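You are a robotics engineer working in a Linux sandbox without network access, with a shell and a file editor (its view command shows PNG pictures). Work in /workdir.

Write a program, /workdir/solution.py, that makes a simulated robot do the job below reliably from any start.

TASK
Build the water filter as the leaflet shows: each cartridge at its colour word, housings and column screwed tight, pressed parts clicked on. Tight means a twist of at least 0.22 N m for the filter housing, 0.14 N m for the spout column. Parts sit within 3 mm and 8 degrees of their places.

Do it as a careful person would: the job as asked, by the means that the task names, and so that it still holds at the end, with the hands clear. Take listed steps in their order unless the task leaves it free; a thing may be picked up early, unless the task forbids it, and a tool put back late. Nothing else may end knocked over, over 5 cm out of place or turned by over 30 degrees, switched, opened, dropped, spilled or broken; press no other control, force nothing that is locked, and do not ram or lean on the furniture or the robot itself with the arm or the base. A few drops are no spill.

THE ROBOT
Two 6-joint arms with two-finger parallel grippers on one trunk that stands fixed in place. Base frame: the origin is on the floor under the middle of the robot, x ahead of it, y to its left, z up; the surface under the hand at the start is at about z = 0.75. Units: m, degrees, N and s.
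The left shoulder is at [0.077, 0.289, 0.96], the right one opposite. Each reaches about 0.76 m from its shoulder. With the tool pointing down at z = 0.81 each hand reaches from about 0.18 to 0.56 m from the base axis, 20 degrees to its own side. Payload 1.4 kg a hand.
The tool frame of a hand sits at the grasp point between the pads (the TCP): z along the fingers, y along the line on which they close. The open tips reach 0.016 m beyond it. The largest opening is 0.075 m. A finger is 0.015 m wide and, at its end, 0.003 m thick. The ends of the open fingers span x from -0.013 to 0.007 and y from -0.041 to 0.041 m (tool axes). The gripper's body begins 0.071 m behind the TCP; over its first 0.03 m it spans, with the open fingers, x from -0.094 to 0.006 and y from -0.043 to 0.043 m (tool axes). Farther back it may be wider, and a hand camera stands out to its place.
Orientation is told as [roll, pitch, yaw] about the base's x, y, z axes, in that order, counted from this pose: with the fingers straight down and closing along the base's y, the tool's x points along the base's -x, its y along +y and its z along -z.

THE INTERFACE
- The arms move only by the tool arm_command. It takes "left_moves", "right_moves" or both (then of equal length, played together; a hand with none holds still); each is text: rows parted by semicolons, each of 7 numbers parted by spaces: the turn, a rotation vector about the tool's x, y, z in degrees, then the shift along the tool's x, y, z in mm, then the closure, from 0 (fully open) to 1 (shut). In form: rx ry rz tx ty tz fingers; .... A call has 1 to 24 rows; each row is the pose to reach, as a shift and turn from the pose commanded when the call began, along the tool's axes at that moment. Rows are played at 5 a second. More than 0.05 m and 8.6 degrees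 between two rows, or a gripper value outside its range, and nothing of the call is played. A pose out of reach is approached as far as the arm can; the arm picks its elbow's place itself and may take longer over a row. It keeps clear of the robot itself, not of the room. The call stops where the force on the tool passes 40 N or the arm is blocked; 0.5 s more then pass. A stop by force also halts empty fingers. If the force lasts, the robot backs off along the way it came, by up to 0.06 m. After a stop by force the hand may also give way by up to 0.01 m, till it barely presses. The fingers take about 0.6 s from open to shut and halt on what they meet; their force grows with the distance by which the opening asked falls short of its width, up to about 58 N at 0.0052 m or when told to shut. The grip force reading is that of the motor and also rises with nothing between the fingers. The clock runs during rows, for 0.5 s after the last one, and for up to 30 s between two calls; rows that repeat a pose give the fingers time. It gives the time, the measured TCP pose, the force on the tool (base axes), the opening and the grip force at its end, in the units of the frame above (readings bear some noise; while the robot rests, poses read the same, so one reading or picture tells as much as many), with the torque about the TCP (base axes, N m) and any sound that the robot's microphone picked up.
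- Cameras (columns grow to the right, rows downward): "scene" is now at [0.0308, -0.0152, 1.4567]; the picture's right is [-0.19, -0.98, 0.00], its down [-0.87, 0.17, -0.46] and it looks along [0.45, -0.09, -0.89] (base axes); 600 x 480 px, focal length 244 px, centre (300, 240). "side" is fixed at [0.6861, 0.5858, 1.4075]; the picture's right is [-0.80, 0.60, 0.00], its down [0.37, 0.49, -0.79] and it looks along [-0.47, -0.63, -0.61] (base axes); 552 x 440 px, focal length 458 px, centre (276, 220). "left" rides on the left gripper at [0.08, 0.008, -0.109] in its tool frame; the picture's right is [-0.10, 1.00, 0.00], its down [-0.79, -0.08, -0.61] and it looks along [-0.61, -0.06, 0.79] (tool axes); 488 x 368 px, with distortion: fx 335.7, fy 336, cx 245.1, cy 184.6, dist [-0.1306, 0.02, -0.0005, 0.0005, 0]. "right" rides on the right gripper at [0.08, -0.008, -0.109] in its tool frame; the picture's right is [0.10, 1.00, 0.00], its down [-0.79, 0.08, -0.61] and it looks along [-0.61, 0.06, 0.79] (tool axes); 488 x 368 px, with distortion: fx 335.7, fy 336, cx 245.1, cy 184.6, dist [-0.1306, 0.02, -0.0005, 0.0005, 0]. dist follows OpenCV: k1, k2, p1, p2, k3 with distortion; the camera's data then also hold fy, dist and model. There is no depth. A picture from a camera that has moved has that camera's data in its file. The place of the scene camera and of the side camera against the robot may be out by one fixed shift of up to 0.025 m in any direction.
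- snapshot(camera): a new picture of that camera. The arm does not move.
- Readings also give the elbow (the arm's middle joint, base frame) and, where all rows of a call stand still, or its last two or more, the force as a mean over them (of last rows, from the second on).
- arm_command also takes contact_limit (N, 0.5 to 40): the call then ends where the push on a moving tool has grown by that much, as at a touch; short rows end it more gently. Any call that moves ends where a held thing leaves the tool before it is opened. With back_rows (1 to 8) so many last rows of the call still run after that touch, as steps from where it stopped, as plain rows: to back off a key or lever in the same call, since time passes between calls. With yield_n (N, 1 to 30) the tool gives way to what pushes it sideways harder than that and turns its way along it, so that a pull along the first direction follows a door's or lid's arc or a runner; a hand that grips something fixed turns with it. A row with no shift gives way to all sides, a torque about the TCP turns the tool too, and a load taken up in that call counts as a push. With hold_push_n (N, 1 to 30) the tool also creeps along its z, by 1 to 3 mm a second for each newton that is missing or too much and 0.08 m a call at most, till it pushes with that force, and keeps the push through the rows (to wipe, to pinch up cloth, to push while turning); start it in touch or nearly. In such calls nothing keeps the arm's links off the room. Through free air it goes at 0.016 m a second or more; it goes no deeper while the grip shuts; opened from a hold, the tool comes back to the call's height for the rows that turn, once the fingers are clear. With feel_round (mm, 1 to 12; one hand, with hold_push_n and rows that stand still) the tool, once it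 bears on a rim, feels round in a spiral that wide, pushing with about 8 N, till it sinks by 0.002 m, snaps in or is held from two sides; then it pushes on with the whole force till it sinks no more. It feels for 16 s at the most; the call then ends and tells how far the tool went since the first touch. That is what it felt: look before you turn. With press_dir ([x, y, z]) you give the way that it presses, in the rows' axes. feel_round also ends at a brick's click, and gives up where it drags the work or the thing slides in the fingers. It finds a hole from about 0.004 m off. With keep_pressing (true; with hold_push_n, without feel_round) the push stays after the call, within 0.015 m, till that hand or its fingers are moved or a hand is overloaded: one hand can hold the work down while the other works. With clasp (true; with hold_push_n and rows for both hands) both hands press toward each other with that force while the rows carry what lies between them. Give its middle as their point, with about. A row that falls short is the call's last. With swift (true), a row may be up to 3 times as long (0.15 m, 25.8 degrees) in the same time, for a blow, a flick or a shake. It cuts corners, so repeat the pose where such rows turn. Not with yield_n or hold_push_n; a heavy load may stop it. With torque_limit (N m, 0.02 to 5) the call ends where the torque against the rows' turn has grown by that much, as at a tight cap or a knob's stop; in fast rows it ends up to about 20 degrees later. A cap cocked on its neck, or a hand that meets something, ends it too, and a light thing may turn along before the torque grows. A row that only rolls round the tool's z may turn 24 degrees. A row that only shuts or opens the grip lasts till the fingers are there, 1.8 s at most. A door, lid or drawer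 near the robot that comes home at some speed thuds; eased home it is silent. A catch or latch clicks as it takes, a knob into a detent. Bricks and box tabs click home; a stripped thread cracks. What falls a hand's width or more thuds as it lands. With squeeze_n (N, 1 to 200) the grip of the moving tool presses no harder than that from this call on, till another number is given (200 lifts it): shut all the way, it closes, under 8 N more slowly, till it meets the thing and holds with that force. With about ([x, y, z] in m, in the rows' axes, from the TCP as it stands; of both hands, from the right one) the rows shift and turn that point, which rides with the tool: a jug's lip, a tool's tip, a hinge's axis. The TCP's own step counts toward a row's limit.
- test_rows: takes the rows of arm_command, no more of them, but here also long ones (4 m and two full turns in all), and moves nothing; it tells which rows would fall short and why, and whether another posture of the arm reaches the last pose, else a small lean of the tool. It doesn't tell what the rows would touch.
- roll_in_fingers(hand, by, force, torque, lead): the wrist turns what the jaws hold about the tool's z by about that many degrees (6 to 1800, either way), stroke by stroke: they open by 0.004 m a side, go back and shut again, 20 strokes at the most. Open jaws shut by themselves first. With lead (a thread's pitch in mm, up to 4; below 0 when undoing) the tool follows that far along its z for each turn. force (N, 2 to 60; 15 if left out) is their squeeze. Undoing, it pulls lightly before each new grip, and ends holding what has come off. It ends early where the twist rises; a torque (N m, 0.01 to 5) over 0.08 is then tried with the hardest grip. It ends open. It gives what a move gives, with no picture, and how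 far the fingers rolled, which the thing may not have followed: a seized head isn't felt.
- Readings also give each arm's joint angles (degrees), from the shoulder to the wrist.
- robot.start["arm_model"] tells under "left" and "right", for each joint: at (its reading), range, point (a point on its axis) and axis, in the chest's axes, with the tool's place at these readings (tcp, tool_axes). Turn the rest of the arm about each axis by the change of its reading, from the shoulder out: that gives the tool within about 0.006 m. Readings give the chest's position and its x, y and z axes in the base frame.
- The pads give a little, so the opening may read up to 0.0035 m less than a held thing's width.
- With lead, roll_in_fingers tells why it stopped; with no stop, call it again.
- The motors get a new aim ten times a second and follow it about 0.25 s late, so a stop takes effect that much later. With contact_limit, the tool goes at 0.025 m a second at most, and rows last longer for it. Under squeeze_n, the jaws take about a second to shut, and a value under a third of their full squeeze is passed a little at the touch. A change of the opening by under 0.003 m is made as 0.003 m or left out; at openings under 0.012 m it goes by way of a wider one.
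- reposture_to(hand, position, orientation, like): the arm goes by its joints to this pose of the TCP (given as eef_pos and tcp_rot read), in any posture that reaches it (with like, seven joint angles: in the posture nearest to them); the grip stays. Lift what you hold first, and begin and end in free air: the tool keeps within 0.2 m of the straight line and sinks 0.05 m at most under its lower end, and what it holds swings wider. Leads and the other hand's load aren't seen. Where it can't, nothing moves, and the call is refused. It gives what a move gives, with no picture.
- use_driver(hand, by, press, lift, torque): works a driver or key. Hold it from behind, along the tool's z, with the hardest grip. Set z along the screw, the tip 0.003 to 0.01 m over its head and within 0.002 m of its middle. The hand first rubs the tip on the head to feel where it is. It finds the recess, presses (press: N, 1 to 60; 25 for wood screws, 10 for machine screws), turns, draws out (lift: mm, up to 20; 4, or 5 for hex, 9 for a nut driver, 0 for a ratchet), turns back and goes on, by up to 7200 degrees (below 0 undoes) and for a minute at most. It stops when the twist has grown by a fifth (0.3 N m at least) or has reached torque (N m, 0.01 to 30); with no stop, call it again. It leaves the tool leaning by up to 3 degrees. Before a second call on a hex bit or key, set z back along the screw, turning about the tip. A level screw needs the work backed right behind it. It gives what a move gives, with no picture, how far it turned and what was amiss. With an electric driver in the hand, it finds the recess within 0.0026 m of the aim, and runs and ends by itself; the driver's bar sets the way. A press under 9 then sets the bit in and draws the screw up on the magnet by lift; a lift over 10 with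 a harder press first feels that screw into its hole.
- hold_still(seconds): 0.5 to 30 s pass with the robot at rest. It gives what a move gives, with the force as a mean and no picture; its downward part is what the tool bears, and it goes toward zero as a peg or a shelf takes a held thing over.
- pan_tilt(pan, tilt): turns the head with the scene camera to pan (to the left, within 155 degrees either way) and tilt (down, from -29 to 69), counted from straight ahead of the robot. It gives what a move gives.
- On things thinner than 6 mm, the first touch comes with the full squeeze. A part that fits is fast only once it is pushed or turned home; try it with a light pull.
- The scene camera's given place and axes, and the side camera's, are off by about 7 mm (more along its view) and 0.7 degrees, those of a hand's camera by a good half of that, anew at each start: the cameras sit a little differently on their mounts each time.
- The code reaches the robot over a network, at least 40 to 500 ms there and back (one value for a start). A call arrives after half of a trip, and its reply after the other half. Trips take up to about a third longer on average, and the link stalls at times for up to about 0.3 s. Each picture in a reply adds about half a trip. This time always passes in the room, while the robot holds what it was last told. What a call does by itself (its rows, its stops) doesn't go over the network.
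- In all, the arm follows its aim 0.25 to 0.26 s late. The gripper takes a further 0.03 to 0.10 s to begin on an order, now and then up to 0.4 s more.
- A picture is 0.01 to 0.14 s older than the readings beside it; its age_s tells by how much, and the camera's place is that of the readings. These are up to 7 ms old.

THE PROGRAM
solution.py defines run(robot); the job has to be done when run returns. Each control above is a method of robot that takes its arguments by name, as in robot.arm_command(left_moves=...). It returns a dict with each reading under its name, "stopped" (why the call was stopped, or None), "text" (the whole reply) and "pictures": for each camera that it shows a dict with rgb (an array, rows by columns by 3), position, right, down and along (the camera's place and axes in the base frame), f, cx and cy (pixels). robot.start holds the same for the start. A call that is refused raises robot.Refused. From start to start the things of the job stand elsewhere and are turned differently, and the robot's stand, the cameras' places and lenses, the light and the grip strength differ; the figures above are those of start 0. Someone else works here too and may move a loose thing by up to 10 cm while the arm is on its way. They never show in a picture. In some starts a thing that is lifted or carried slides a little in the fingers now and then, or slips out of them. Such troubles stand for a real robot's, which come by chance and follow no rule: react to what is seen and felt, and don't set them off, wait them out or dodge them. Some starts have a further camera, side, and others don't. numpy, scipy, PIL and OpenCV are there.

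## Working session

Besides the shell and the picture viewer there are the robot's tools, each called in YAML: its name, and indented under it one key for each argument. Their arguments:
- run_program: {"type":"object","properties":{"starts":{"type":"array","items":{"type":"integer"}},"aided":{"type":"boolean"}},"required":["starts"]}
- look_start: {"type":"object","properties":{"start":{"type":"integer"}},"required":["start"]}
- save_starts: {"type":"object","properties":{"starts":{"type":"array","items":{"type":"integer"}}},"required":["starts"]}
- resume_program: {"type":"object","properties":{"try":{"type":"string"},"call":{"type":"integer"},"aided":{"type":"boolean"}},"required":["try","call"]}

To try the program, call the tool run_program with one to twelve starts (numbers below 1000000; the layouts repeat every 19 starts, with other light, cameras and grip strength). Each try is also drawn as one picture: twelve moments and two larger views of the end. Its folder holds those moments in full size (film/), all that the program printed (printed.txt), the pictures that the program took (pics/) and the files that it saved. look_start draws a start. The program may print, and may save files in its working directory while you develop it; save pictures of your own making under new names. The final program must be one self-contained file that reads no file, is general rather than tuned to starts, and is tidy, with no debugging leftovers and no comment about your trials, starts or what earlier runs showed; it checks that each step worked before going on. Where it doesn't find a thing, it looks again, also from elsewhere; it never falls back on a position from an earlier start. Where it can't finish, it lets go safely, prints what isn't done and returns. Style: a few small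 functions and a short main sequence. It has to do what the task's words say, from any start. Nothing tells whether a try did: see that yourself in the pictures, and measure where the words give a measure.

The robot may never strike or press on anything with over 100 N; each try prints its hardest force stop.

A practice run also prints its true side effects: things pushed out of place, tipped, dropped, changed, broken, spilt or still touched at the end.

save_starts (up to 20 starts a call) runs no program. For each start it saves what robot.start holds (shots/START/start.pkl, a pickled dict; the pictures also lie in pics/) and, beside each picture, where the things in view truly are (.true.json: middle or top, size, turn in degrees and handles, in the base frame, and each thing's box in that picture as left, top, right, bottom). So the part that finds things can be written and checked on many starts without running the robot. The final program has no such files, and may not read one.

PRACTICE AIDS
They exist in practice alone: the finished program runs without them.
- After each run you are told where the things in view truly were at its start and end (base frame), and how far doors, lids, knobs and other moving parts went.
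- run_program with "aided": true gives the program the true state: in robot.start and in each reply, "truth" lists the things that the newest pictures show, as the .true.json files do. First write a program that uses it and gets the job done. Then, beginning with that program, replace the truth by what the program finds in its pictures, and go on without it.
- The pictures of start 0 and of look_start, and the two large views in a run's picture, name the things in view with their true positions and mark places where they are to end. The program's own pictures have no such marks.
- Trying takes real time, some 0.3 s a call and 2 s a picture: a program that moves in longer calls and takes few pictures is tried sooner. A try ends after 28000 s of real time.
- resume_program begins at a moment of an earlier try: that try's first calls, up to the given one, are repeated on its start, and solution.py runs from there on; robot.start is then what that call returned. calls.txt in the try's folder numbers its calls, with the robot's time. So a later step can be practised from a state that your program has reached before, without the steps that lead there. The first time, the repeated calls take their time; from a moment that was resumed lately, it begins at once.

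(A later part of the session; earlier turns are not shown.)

```bash
cd /workdir && ls && wc -l src/*.py && cat b.sh && cat src/a_geometry.py && cut -c1-200 src/b_words.py
```

```text
__pycache__
b.sh
ba.pkl
ba.py
ba2.pkl
ba2.py
blob.py
calls.py
cm.pkl
core0.py
cov.py
cov2.py
cov3.py
dev.py
em.py
em2.py
em3.py
exp.py
fi.py
fr.py
fs.py
k2.py
kfit.py
kin.py
lay.py
mkwords.py
mos.py
off.py
p2.py
pics
prof.py
reach.py
runs
shots
solution.py
src
src_v1
st.py
start0
t1.py
t2.py
t3.py
t4.py
t5.py
t6.py
t7.py
t8.py
tri.py
v
vis.py
   134 src/a_geometry.py
    26 src/b_words.py
     1 src/blob.py
   170 src/c_view.py
   133 src/d_rig.py
    28 src/dev.py
   167 src/e_hand.py
    37 src/exp1.py
    14 src/exp10.py
    21 src/exp11.py
    45 src/exp12.py
    71 src/exp13.py
    29 src/exp14.py
    13 src/exp2.py
    30 src/exp3.py
    28 src/exp4.py
    14 src/exp5.py
    16 src/exp6.py
    19 src/exp7.py
    16 src/exp8.py
     7 src/exp9.py
    96 src/explib.py
   117 src/f_shapes.py
   101 src/g_find.py
     7 src/hang.py
  1340 total
#!/bin/bash
cd /workdir; cat src/[a-z]_*.py src/dev.py "$@" > solution.py; python3 -m py_compile solution.py
"""Builds the three-stage water filter with both arms, guided by the hand cameras."""
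import base64
import copy
import functools
import itertools
import zlib
from collections import namedtuple

import cv2
import numpy as np
from numpy import radians as rad
from numpy.linalg import inv, norm
from scipy.spatial.transform import Rotation

MM = .001
UP = np.array([0., 0, 1])
TABLE = .75


# ---------------------------------------------------------------- frames and kinematics

def turn(axis, angle):
    """Rotation matrix about a coordinate axis."""
    i, j = (axis + 1) % 3, (axis + 2) % 3
    R = np.eye(3)
    R[i, i] = R[j, j] = np.cos(angle)
    R[j, i], R[i, j] = np.sin(angle), -np.sin(angle)
    return R


def frame(R=np.eye(3), p=(0, 0, 0)):
    T = np.eye(4)
    T[:3, :3], T[:3, 3] = R, p
    return T


def flat(x, y, z, yaw=0):
    """An upright frame."""
    return frame(turn(2, yaw), (x, y, z))


def raised(T, height):
    return frame(p=UP * height) @ T


def heading(T):
    return np.arctan2(T[1, 0], T[0, 0])


def twist(x):
    return frame(cv2.Rodrigues(np.array(x[:3], float))[0], x[3:6])


def untwist(T):
    return np.r_[Rotation.from_matrix(T[:3, :3]).as_rotvec(), T[:3, 3]]


def carry(T, points):
    return np.asarray(points) @ T[:3, :3].T + T[:3, 3]


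def unit(v):
    return v / (norm(v, axis=-1, keepdims=True) + 1e-12)


def spread(degrees, millimetres, height=0):
    """Covariance of a twist from the scatter of its turn, about a point at this height, and of its shift."""
    scatter = np.diag(np.r_[rad(degrees) * np.ones(3), np.multiply(millimetres, MM) * np.ones(3)])
    scatter[3:, :3] = np.cross(UP * height, scatter[:3, :3]).T
    return scatter @ scatter.T


DOWN = np.diag([-1., 1, -1])
UPPER_ARM, FOREARM, WRIST, PALM = .264, np.array([.245, 0, .06]), .074, np.array([.044, 0, .1663])
LOW, HIGH = rad([-140, -85, -62, -85, -84, -114]), rad([140, 115, 82, 85, 84, 114])


def tool(point, pitch=0, yaw=0):
    """Tool pose with the fingers leaning forward from straight down by pitch, toward the heading yaw (degrees)."""
    return frame(turn(2, rad(yaw)) @ turn(1, -rad(pitch)) @ DOWN, point)


def forward(q):
    """Tool pose, seen from the arm's first joint."""
    swing = turn(2, q[0])
    wrist = swing @ turn(1, q[1] + q[2] + q[3])
    R = wrist @ turn(2, q[4]) @ turn(0, q[5]) @ turn(1, np.pi / 2)
    arm = [.02, 0, 0] + turn(1, q[1])[:, 2] * UPPER_ARM + turn(1, q[1] + q[2]) @ FOREARM
    return frame(R, swing @ arm + wrist[:, 0] * WRIST + R @ PALM)


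def inverse(T):
    w = T[:3, 3] - T[:3, :3] @ PALM
    swing = np.arctan2(w[1], w[0])
    z = turn(2, -swing) @ T[:3, 2]
    pitch, yaw = np.arctan2(-z[2], z[0]), np.arcsin(z[1])
    out, up, fore = norm(w[:2]) - .02 - WRIST * np.cos(pitch), w[2] + WRIST * np.sin(pitch), norm(FOREARM)
    bend = np.arccos(np.clip((out ** 2 + up ** 2 - UPPER_ARM ** 2 - fore ** 2) / (2 * UPPER_ARM * fore), -1, 1))
    shoulder = np.arctan2(out, up) - np.arctan2(fore * np.sin(bend), UPPER_ARM + fore * np.cos(bend))
    elbow = bend - np.arctan2(FOREARM[0], FOREARM[2])
    roll = (turn(2, swing) @ turn(1, pitch) @ turn(2, yaw)).T @ T[:3, :3] @ turn(1, -np.pi / 2)
    return np.array([swing, shoulder, elbow, pitch - shoulder - elbow, yaw, np.arctan2(roll[2, 1], roll[1, 1])])


# ---------------------------------------------------------------- clearance

def block(a, b, radius, extra=0):
    """An obstacle: all that lies within the radius of the line from a to b, seen from above, up to the line's top."""
    return [*a[:2], *b[:2], radius, max(a[2], b[2]) + extra]


def clearance(T, balls, blocks):
    """The least gap between balls (x, y, z, radius), given in the frame T, and these obstacles."""
    points, blocks = carry(T, balls[:, :3])[:, None], np.asarray(blocks)
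    offset, line = points[..., :2] - blocks[:, :2], blocks[:, 2:4] - blocks[:, :2]
    offset = offset - line * np.clip((offset * line).sum(2) / ((line ** 2).sum(1) + 1e-9), 0, 1)[..., None]
    aside, above = np.sqrt((offset ** 2).sum(2)) - blocks[:, 4], points[..., 2] - blocks[:, 5]
    gaps = np.where((aside > 0) & (above > 0), np.sqrt(aside ** 2 + above ** 2), np.maximum(aside, above))
    return (gaps - balls[:, 3:]).min()


@functools.cache
def gripper_balls(width):
    """Balls in the tool frame that fill the fingers, the gripper's body, the wrist and the camera."""
    balls = []
    for z in 14.5, 8, 0, -8, -17, -28, -40, -52, -62:
        near, far, r = (np.interp(-z, (-16, 17, 52, 62), row) for row in ((6.5, 9, 12, 12), (-6, -29, -54, -85), (1.5, 3, 9.5, 9.5)))
        balls += [(x, side * (width / MM / 2 + r), z, r) for x in np.linspace(near - r, far + r, 3) for side in (-1, 1)]
    balls += [(x, y, z, 14) for x in (-80, -43, -6) for y in (-34, -12, 12, 34) for z in (-79, -110)]
    balls += [(-44, 0, z, 38) for z in (-140, -175, -210)] + [(x, 0, -120, 8) for x in (20, 40, 60)]
    return np.array(balls + [(90, y, -121, 18) for y in (-8, 8)]) * MM


TRUNK = [block((0, -.43, .853), (0, .43, .853), .16)] + [block((.06, y, 1), (.06, y, 1), .062) for y in (-.3, .3)]

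# ---------------------------------------------------------------- the base and its print

DECK = 30 * MM
SOCKETS = [np.array([x, 26, 30]) * MM for x in (-82, 0, 82)]
INLET, OUTLET, PIN = (np.array([x, -38, 30]) * MM for x in (-41, 41, 100))
HOLES = [*SOCKETS, INLET, OUTLET]
LABELS = np.array([(-82, -11, 30), (0, -11, 30), (82, -11, 30), (-16, -42, 30), (16, -42, 30)]) * MM
# "1 WHITE", "2 BLACK", "3 ORANGE", "IN" and "OUT" as one strip of bits, four to the millimetre.
PRINT = (
    'c-pO2JC5T<5UoZ7+YXHF)WJaQBTP7f!1ht*2oow0L<$oq^aTv~DCS@ShdzRPuz^z=8<++Nw%@DfN2Ar+UXL3>0csXs{a#g3<X@b7ik*0oy|_jyaY'
    ';gBd-1Iu#Px0zn{#dqg+R1Y=bR)`gpUwD0l`sN3eyo$#jX73v!yr?4pzlc)G%#n-%<FSc@H}lJ`^D;>K-CMh0pbt7jb~_BSlsL#0X)D<B8+>id)Q'
    'CMbLL^!gyLOn&s9JQHY4F;k>7CP?6ZeJ{0jvPchKSh)^=MV?+Na9EGJBla{3Imhcr-6+@CsM7JXD<>q=4QHp*so#m{ATD^CZSv}t@A$X0WeN|7xf'
    'DPj~7CwAJ3PtqEY7G5cJ&B6gEQo8c_lxOUdNzFGW6gjg0}hYfApY1L0MZAzwfBwbDj@a&KJM{ID)$6Mn^wgLQtkp2w;qaL!Sqf{TLOLC*_H4%tR?'
    'Cb5?a9b2;GgEqvn7(QY23h`hJ9?+jvS+kv+k(ghvS1*3eEKJnGPE$iug9^{gX@loU)RQ#e(ou;=-ASbggDsKY~rI@|@kaswZC@9Cp^OtP`hP<;G|'
    'U_NAJ&p@z&V1NyHSzPzJfagaQub8I5kVxl4LTR#JslM>tuk5>Mj5C@lsrbZZofF#orNI;b^HzH{MrZ}LtG9UWj+x+~nfa3<7eSnUnI;Vprg%i|u0'
    '`s`dCo+>7@4C;oRDe^fR?0aEz1lLgnke(B(Rm>`oQah4qILq#SYI*4+>$b5R5J4Nwd$N&(s<*xPI>25<{(miLG^njrul2hofeMeKQ(NiV>O+sKZ!'
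    '%L<u&m_Pe(?j%)5X2sYdoFkm~xZ`nAA8lDcfAj4r>v1C~%UQ>p>j(yRv;xC-VP5Z^RYx0HD+c0#kdO^&;;_^WI6%!uF!@wH(2Jzb#JTx5%t3Do>&'
    'G1Ar5yzH1Diwx>*vs)Rq#hqn`wDTGQl1ZVC9ytiDcP~iTh88!%#J4p{9BrRq~nK3A3em^rLN1IZx_qT**eYcObc+(B?j0Kxx+kE-HBxXV_*ow!u@'
    'vYCiclho`=_IEZcz*xv6p5X+aiVvDYvqrlnQdIWC^%X4%q=NPFfikJmcPFKgFR+jV(nPjXXbbkE_p=QII(HY}n4!IM3n>^U)o&k*$sH)(f2&#;U0'
    'oy;>s6JD2=9+iqf{QgHEo=_S41Td3cX!?PscQjp*xPhimG<|#|djw!f{=cKk-?QT>8pl=1U7SS4-ybtCZPo5MGX})=(=aEyjM8ytfPUhTaN?J;#x'
    '&27QcM+PtUyT-Bd3!3=+>`<FX&WRI(2w8$TKN*u-d5uMK!gnZ<z2F?P@x%je(**Y44HiB)7>6J@sQ%n)T~a$<<E`Q$D(`nl{kozFJq6?|SWmd7AJ'
    '86$YvQ^SZHau6$V0fx0kk-W=<YFhji9fvfSmf6Coo#i1vo')
WORDS = np.unpackbits(np.frombuffer(zlib.decompress(base64.b85decode(PRINT)), np.uint8))[:597 * 41].reshape(-1, 41).T
WORDS = np.split(cv2.GaussianBlur(-WORDS.astype(np.float32), (0, 0), 2), [161, 322, 483, 532], axis=1)
```

```bash
cd /workdir && cat src/c_view.py src/d_rig.py
```

```text
# ---------------------------------------------------------------- pictures

class View:
    """A hand camera's picture, the pose it was taken from and, for each pixel, how far out nothing is in the way."""

    def __init__(self, picture, pose):
        self.rgb = cv2.GaussianBlur(picture['rgb'].astype(np.float32), (0, 0), .6)
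        self.grey = np.log(self.rgb.mean(2) + 15)
        self.focal, self.centre = ([float(picture[key]) for key in keys] for keys in (('f', 'fy'), ('cx', 'cy')))
        self.lens = [float(k) for k in picture['dist'][:2]]
        self.pose, self.maps, self.gripper = pose, {}, []
        self.mask()

    def project(self, points, T=np.eye(4), shifts=None):
        """Pixels of points that are given in the frame T; with shifts of that frame, a row for each."""
        seen = np.moveaxis(carry(inv(self.pose) @ T, points), -1, 0)
        if shifts is not None:
            seen = np.add(seen[:, None], (shifts @ self.pose[:3, :3]).T[..., None], dtype=np.float32)
        x, y = np.clip(seen[:2] / np.maximum(seen[2], MM), -3, 3)
        r2 = x * x + y * y
        bulge = 1 + r2 * (self.lens[0] + self.lens[1] * r2)
        return np.stack([v * bulge * f + c for v, f, c in zip((x, y), self.focal, self.centre)], -1)

    def range(self, points):
        return np.hypot(points[..., 0] - self.pose[0, 3], points[..., 1] - self.pose[1, 3])

    def mask(self, bodies=()):
        """Takes the gripper and these convex bodies, given by their corners, as all that is in the way."""
        self.free = np.full(self.grey.shape, 9, np.float32)
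        covers = [(self.range(corners).min() + 2 * MM, self.project(corners)) for corners in bodies
                  if carry(inv(self.pose), corners)[:, 2].min() > .01]
        for reach, pixels in sorted(covers, key=lambda cover: -cover[0]) + [(0, pixels) for pixels in self.gripper]:
            hull = cv2.convexHull(pixels.round().astype(np.int32))
            cv2.fillConvexPoly(self.free, hull, float(reach))
            cv2.polylines(self.free, [hull], True, float(reach), 6)

    def sight(self, points, T=np.eye(4), shifts=None):
        """Pixels of these points, and which of them are in sight."""
        pixels = self.project(points, T, shifts)
        away = self.range(carry(T, points)) if shifts is None else self.range(T[:3, 3] + shifts)[:, None]
        return pixels, sample(self.free, pixels, cv2.INTER_NEAREST, cv2.BORDER_CONSTANT) > away

    def normals(self, outline, T):
        """The way out across each point of an outline, in the picture."""
        points, along, outward, _ = outline
        pixels = self.project(points, T)
        normal = unit(self.project(points + along * 1e-4, T) - pixels)[:, ::-1] * [1, -1]
        return normal * np.sign(((self.project(points + outward * 1e-4, T) - pixels) * normal).sum(1, keepdims=True))

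    def lettering(self, T, half, step):
        """The fine detail round the origin of T's plane, seen square on, and where that is in sight."""
        u, v = np.meshgrid(*(np.arange(-round(h / step), round(h / step) + 1) * step for h in half))
        pixels, seen = self.sight(np.dstack([u, v, 0 * u]), T)
        patch = sample(self.grey, pixels)
        return patch - cv2.GaussianBlur(patch, (0, 0), 3 * MM / step), seen

    def edges(self, outline, T, reach):
        """Seeks each point of an outline across its edge. Gives the pixel, the normal there and the contrast."""
        (pixels, seen), normal, cue = self.sight(outline[0], T), self.normals(outline, T), outline[3]
        steps = np.arange(-reach - 1, reach + 1.1, .25)
        profile = sample(self.rgb, pixels[:, None] + steps[:, None] * normal[:, None], cv2.INTER_CUBIC)
        change = (profile[:, 6:] - profile[:, :-6]) / (profile.mean((1, 2), keepdims=True) + 15)
        rise = np.where(cue.any(1)[:, None], (change * cue[:, None]).sum(2), norm(change, axis=2))
        best = (rise * (1 - .3 * (steps[3:-3] / reach) ** 2)).argmax(1)
        rows = np.arange(len(best))
        for _ in range(3):
            best = np.clip(best, 1, rise.shape[1] - 2)
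            best += np.stack([rise[rows, best + k] for k in (-1, 0, 1)]).argmax(0) - 1
        found = pixels + steps[best + 3, None] * normal
        inside = (best > 0) & (best < rise.shape[1] - 1)
        return found, normal, np.where(seen, np.maximum(rise[rows, best], 0) * inside, np.nan)


def sample(image, pixels, mode=cv2.INTER_LINEAR, border=cv2.BORDER_REPLICATE):
    grid = np.asarray(pixels, np.float32).reshape(-1, pixels.shape[-2], 2)
    return cv2.remap(image, grid, None, mode, borderMode=border).reshape(pixels.shape[:-1] + image.shape[2:])


def circle(centre, radius, cue, count=36):
    """Outline of a level circle: points, tangents, outward directions and the change of colour going outward."""
    angle = np.arange(count) * 2 * np.pi / count
    out = np.c_[np.cos(angle), np.sin(angle), 0 * angle]
    return centre + radius * out, out[:, [1, 0, 2]] * [-1, 1, 0], out, np.ones((count, 3)) * cue


def join(outlines):
    return tuple(np.vstack(column) for column in zip(*outlines))


def adjust(view, T, doubt, match, reaches, guess=None):
    """Fits the pose T of a thing to what match() finds of it in the picture, within the covariance doubt.
    Gives the twist that corrects T, its covariance and the last misses in pixels."""
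    x, prior = untwist(inv(T) @ (T if guess is None else guess)), inv(doubt)
    for reach in reaches:
        points, pixels, normals, weights = match(T @ twist(x), reach)

        def miss(x):
            return ((view.project(points, T @ twist(x)) - pixels) * normals).sum(1)

        for scale in np.linspace(max(reach / 2, .5), max(reach / 6, .5), 4):
            misses = miss(x)
            J = np.array([(miss(x + d * 1e-6) - misses) / 1e-6 for d in np.eye(6)])
            weighted = J * weights / (scale ** 2 + misses ** 2)
            left = inv(prior + weighted @ J.T)
            x = x - left @ (prior @ x + weighted @ misses)
    return x, left, miss(x)


def edge_matches(view, outline, T, reach):
    pixels, normals, contrast = view.edges(outline, T, reach)
    good = contrast > .05
    return outline[0][good], pixels[good], normals[good], np.minimum(contrast[good] / .3, 1) * .5


def peak(scores):
    """Height and place, finer than a cell, of the highest score."""
    y, x = np.unravel_index(scores[1:-1, 1:-1].argmax(), np.subtract(scores.shape, 2))
    near = scores[y:y + 3, x:x + 3]
    shift = [(a - c) / min(2 * (a + c - 2 * b), -1e-6) for a, b, c in (near[1], near[:, 1])]
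    return near[1, 1], np.array([x + 1, y + 1]) + np.clip(shift, -1, 1)


def read_labels(view, base, reach):
    """The labels that are seen within reach of their places: (label, word, pixel)."""
    found = []
    for label, place in enumerate(LABELS):
        words = (0, 1, 2) if label < 3 else (label,)
        rows, columns = WORDS[label].shape
        patch, seen = view.lettering(base @ frame(p=place), np.array([columns - 1, rows - 1]) * MM / 8 + reach, MM / 4)
        fits = [(*peak(cv2.matchTemplate(patch, WORDS[word], cv2.TM_CCOEFF_NORMED)), word) for word in words]
        score, at, word = max(fits, key=lambda fit: fit[0])
        x, y = at.round().astype(int)
        if score > (.65 if reach > 6 * MM else .72) and seen[y:y + rows, x:x + columns][6:-6, 6:-6].mean() > .9:
            shift = (at - np.subtract(patch.shape, (rows, columns))[::-1] / 2) * MM / 4
            found.append((label, word, view.project(place + [*shift, 0], base)))
    return found


def seek_base(view, headings):
    """Searches a whole picture for the collars and the print of the base. Gives the best score and pose."""
    ray = view.pose[:3, :3] @ unit(np.array([0, -.15, 1]))
    middle = view.pose[:3, 3] + ray * (TABLE + DECK - view.pose[2, 3]) / min(ray[2], -.4)
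    grain = np.random.default_rng(0).normal(0, .012, (501, 501)).astype(np.float32)

    def spun(image, degrees):
        return cv2.warpAffine(image, cv2.getRotationMatrix2D((250, 250), degrees, 1), image.shape)

    def likeness(patch, template):
        template = cv2.GaussianBlur(template.astype(np.float32), (0, 0), .8)
        scores = cv2.matchTemplate(patch + grain, template - cv2.GaussianBlur(template, (0, 0), 3), cv2.TM_CCOEFF_NORMED)
        scores = np.pad(np.maximum(scores - .25, 0), [(n // 2, (n - 1) // 2) for n in template.shape])
        return cv2.GaussianBlur(cv2.dilate(scores, np.ones((9, 9))), (0, 0), 3)

    deck, rims = (np.multiply(*view.lettering(flat(*middle[:2], TABLE + z), (.25, .25), MM)) for z in (DECK, .043))
    radius = norm(np.mgrid[-27:28, -27:28], axis=0)
    socket = likeness(rims, np.interp(radius, (19.5, 20.5, 22.5, 23.5), (0, 1, 1, .5)))
    port = likeness(rims, np.interp(radius[14:-14, 14:-14], (6.5, 7.5, 10, 11), (0, 1, 1, .6)))
    words = [np.pad(cv2.resize(word, None, fx=.25, fy=.25, interpolation=cv2.INTER_AREA), 3) for word in WORDS]
    best = (-1, None)
    for degrees in headings:
        maps = [likeness(spun(deck, degrees), word) for word in words]
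        maps = [np.max(maps[:3], 0)] * 3 + [m / 2 for m in maps[3:]] + [spun(socket, degrees)] * 3 + [spun(port, degrees)] * 2
        total = sum(cv2.warpAffine(m, np.c_[np.eye(2), -place[:2] / MM], m.shape)
                    for m, place in zip(maps, [*LABELS, *HOLES]))
        score, at = peak(total)
        if score > best[0]:
            best = score, flat(*middle[:2], TABLE, rad(degrees)) @ flat(*(at - 250) * MM, 0)
    return best


# ---------------------------------------------------------------- calibration

BRIGHTER = unit(np.ones(3))


def finger_outline():
    """The silhouette of the open fingers in the tool frame."""
    lines = []
    for side in (-1, 1):
        outer = [(7.4 - .08 * z, side * (37.5 + thick), z) for z, thick in ((10, 3), (4, 3.5), (-3, 4.2), (-10, 4.9))]
        inner = [(x, side * 37.5, z) for x, z in ((-10, 8.5), (-15, 2.5), (-21, -5.5), (-26, -13))]
        for line, out in ((outer, side), (inner, -side)):
            lines.append((np.array(line) * MM, unit(np.gradient(line, axis=0)), np.tile([0, out, 0], (4, 1))))
        tip = [(6.3, side * y, 13.7) for y in (38.8, 39, 39.2)]
        lines.append((np.array(tip) * MM, np.tile([0, 1, 0], (3, 1)), np.tile([1, 0, 1], (3, 1))))
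    return join([(*line, np.tile(BRIGHTER, (len(line[0]), 1))) for line in lines])


def gripper_pieces(width):
    """Corners, in the tool frame, of the convex pieces of the gripper that its camera sees."""
    def ring(side, z, near, far, thick):
        return [(x, side * (width / MM / 2 + y), z) for x in (near, far) for y in (0, thick)]

    rings = (14, 6.5, -6, 3), (-17, 9, -29, 6), (-52, 12, -54, 19), (-64, 12, -60, 21)
    pieces = [ring(side, *a) + ring(side, *b) for side in (-1, 1) for a, b in zip(rings, rings[1:])]
    pieces.append([(x, y, z) for x in (10, -60) for y in (-75, 75) for z in (-61, -75)])
    return np.array(pieces) * MM


def collar(hole):
    """The height and the inner and outer radius of the collar round a socket or a port."""
    return np.array((14, 20, 23) if hole[1] > 0 else (11.2, 6.9, 10.5)) * MM


RIMS = join([circle(hole + UP * collar(hole)[0], radius, cue, 36 if radius > 15 * MM else 18)
             for hole in HOLES for radius, cue in zip(collar(hole)[1:], (BRIGHTER, -BRIGHTER))])


class Rig:
    """Kalman filter for what the readings do not tell: for each arm the errors of its joints, of its root and of
    its camera's mount and a little play, and the place of the filter's base."""

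    ARM = {'left': slice(0, 24), 'right': slice(24, 48)}
    ROOT = {'left': flat(.06, .3, .96), 'right': flat(.06, -.3, .96)}
    PLAY = np.diag(spread(.12, .45))

    def __init__(self):
        arm = np.r_[rad([1, 1.2, 1.2, 2, 2, 2]) ** 2, np.diag(spread(.6, 5)), np.diag(spread(.5, (4, 3, 5))), self.PLAY]
        self.x = np.zeros(51)
        self.P = np.diag(np.r_[arm, arm, .01, .01, .1])
        self.words = np.zeros((3, 3))

    def tool(self, side, q, x=None):
        errors = (self.x if x is None else x)[self.ARM[side]]
        return self.ROOT[side] @ twist(errors[6:12]) @ forward(q + errors[:6]) @ twist(errors[18:])

    def joints(self, side, T):
        errors = self.x[self.ARM[side]]
        return inverse(inv(self.ROOT[side] @ twist(errors[6:12])) @ T @ inv(twist(errors[18:]))) - errors[:6]

    def mount(self, hand, x=None):
        return hand.mount @ twist((self.x if x is None else x)[self.ARM[hand.side]][12:18])

    def camera(self, hand, x=None):
        return self.tool(hand.side, hand.q, x) @ self.mount(hand, x)

    def base(self, x=None):
        x, y, yaw = (self.x if x is None else x)[48:]
        return flat(x, y, TABLE, yaw)

    def loosen_base(self, millimetres, degrees):
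        self.P[48:, 48:] += np.diag(np.diag(spread(degrees, millimetres))[[3, 4, 2]])

    def observe(self, view, sight, match, reaches, accept, guess=None):
        """Updates the state from a thing whose pose in the camera's frame is sight(state)."""
        x = self.x
        for reaches in reaches, reaches[-1:]:
            seen = sight(x)
            H = np.array([untwist(inv(seen) @ sight(x + d * 1e-6)) / 1e-6 for d in np.eye(len(x))]).T
            expected, doubt = view.pose @ seen @ twist(H @ (self.x - x)), H @ self.P @ H.T
            change, left, misses = adjust(view, expected, doubt, match, reaches, guess)
            if not accept(misses) or change @ inv(doubt) @ change > 50:
                return False
            gain = self.P @ H.T @ inv(doubt)
            x, guess = self.x + gain @ change, expected @ twist(change)
        self.x, self.P = x, self.P - gain @ (doubt - left) @ gain.T
        return True

    def see_fingers(self, hand, view):
        outline = finger_outline()
        return self.observe(view, lambda x: inv(self.mount(hand, x)),
                            lambda T, reach: edge_matches(view, outline, T, reach), (16, 8, 4, 2),
                            lambda misses: (abs(misses) < 1.5).sum() >= len(outline[0]) - 1)

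    def see_base(self, view, reaches=(8, 4, 2), guess=None):
        """Fits the base by its labels and its collars. True if it was seen well."""
        hand, labels = view.hand, []
        play = slice(self.ARM[hand.side].stop - 6, self.ARM[hand.side].stop)
        self.x[play] = self.P[play] = self.P[:, play] = 0
        self.P[play, play] = np.diag(self.PLAY)

        def match(T, reach):
            labels[:] = read_labels(view, T, (reach + 1) * MM)
            found = [(LABELS[[label, label]], [pixel, pixel], np.eye(2), [3, 3]) for label, _, pixel in labels]
            if reach < 6 or not found:
                found.append(edge_matches(view, RIMS, T, reach))
            return tuple(np.concatenate(column) for column in zip(*found))

        def accept(misses):
            return labels and abs(misses[:2 * len(labels)]).max() < 1.5 and len(labels) + (abs(misses) < .7).sum() / 30 > 2

        done = self.observe(view, lambda x: inv(self.camera(hand, x)) @ self.base(x), match, reaches, accept, guess)
        view.pose = self.camera(hand)
        for label, word, _ in labels:
            if done and label < 3:
                self.words[word, label] += 1
        return done

    def find_base(self, view):
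        """Seeks the base in a picture whose tilt is in doubt. True if it was found; else also gives the likeliest place."""
        pose, known, best = view.pose, self.words.any(), (0, None)
        headings = np.degrees(self.x[50]) + np.arange(-10, 11, 5) if known else range(0, 360, 5)
        for tilt in (0, 3, -3, 6, -6, 9, -9)[:7 if known else 3]:
            view.pose = tilted = pose @ frame(turn(0, rad(tilt)))
            score, base = seek_base(view, headings)
            view.pose, best = pose, max(best, (score, base), key=lambda found: found[0])
            if not known:
                self.x[48:] = *base[:2, 3], heading(base)
            if score > 1.3 and self.see_base(view, (12, 5, 3, 2), pose @ inv(tilted) @ base):
                return True, self.base()
        return False, best[1]
```

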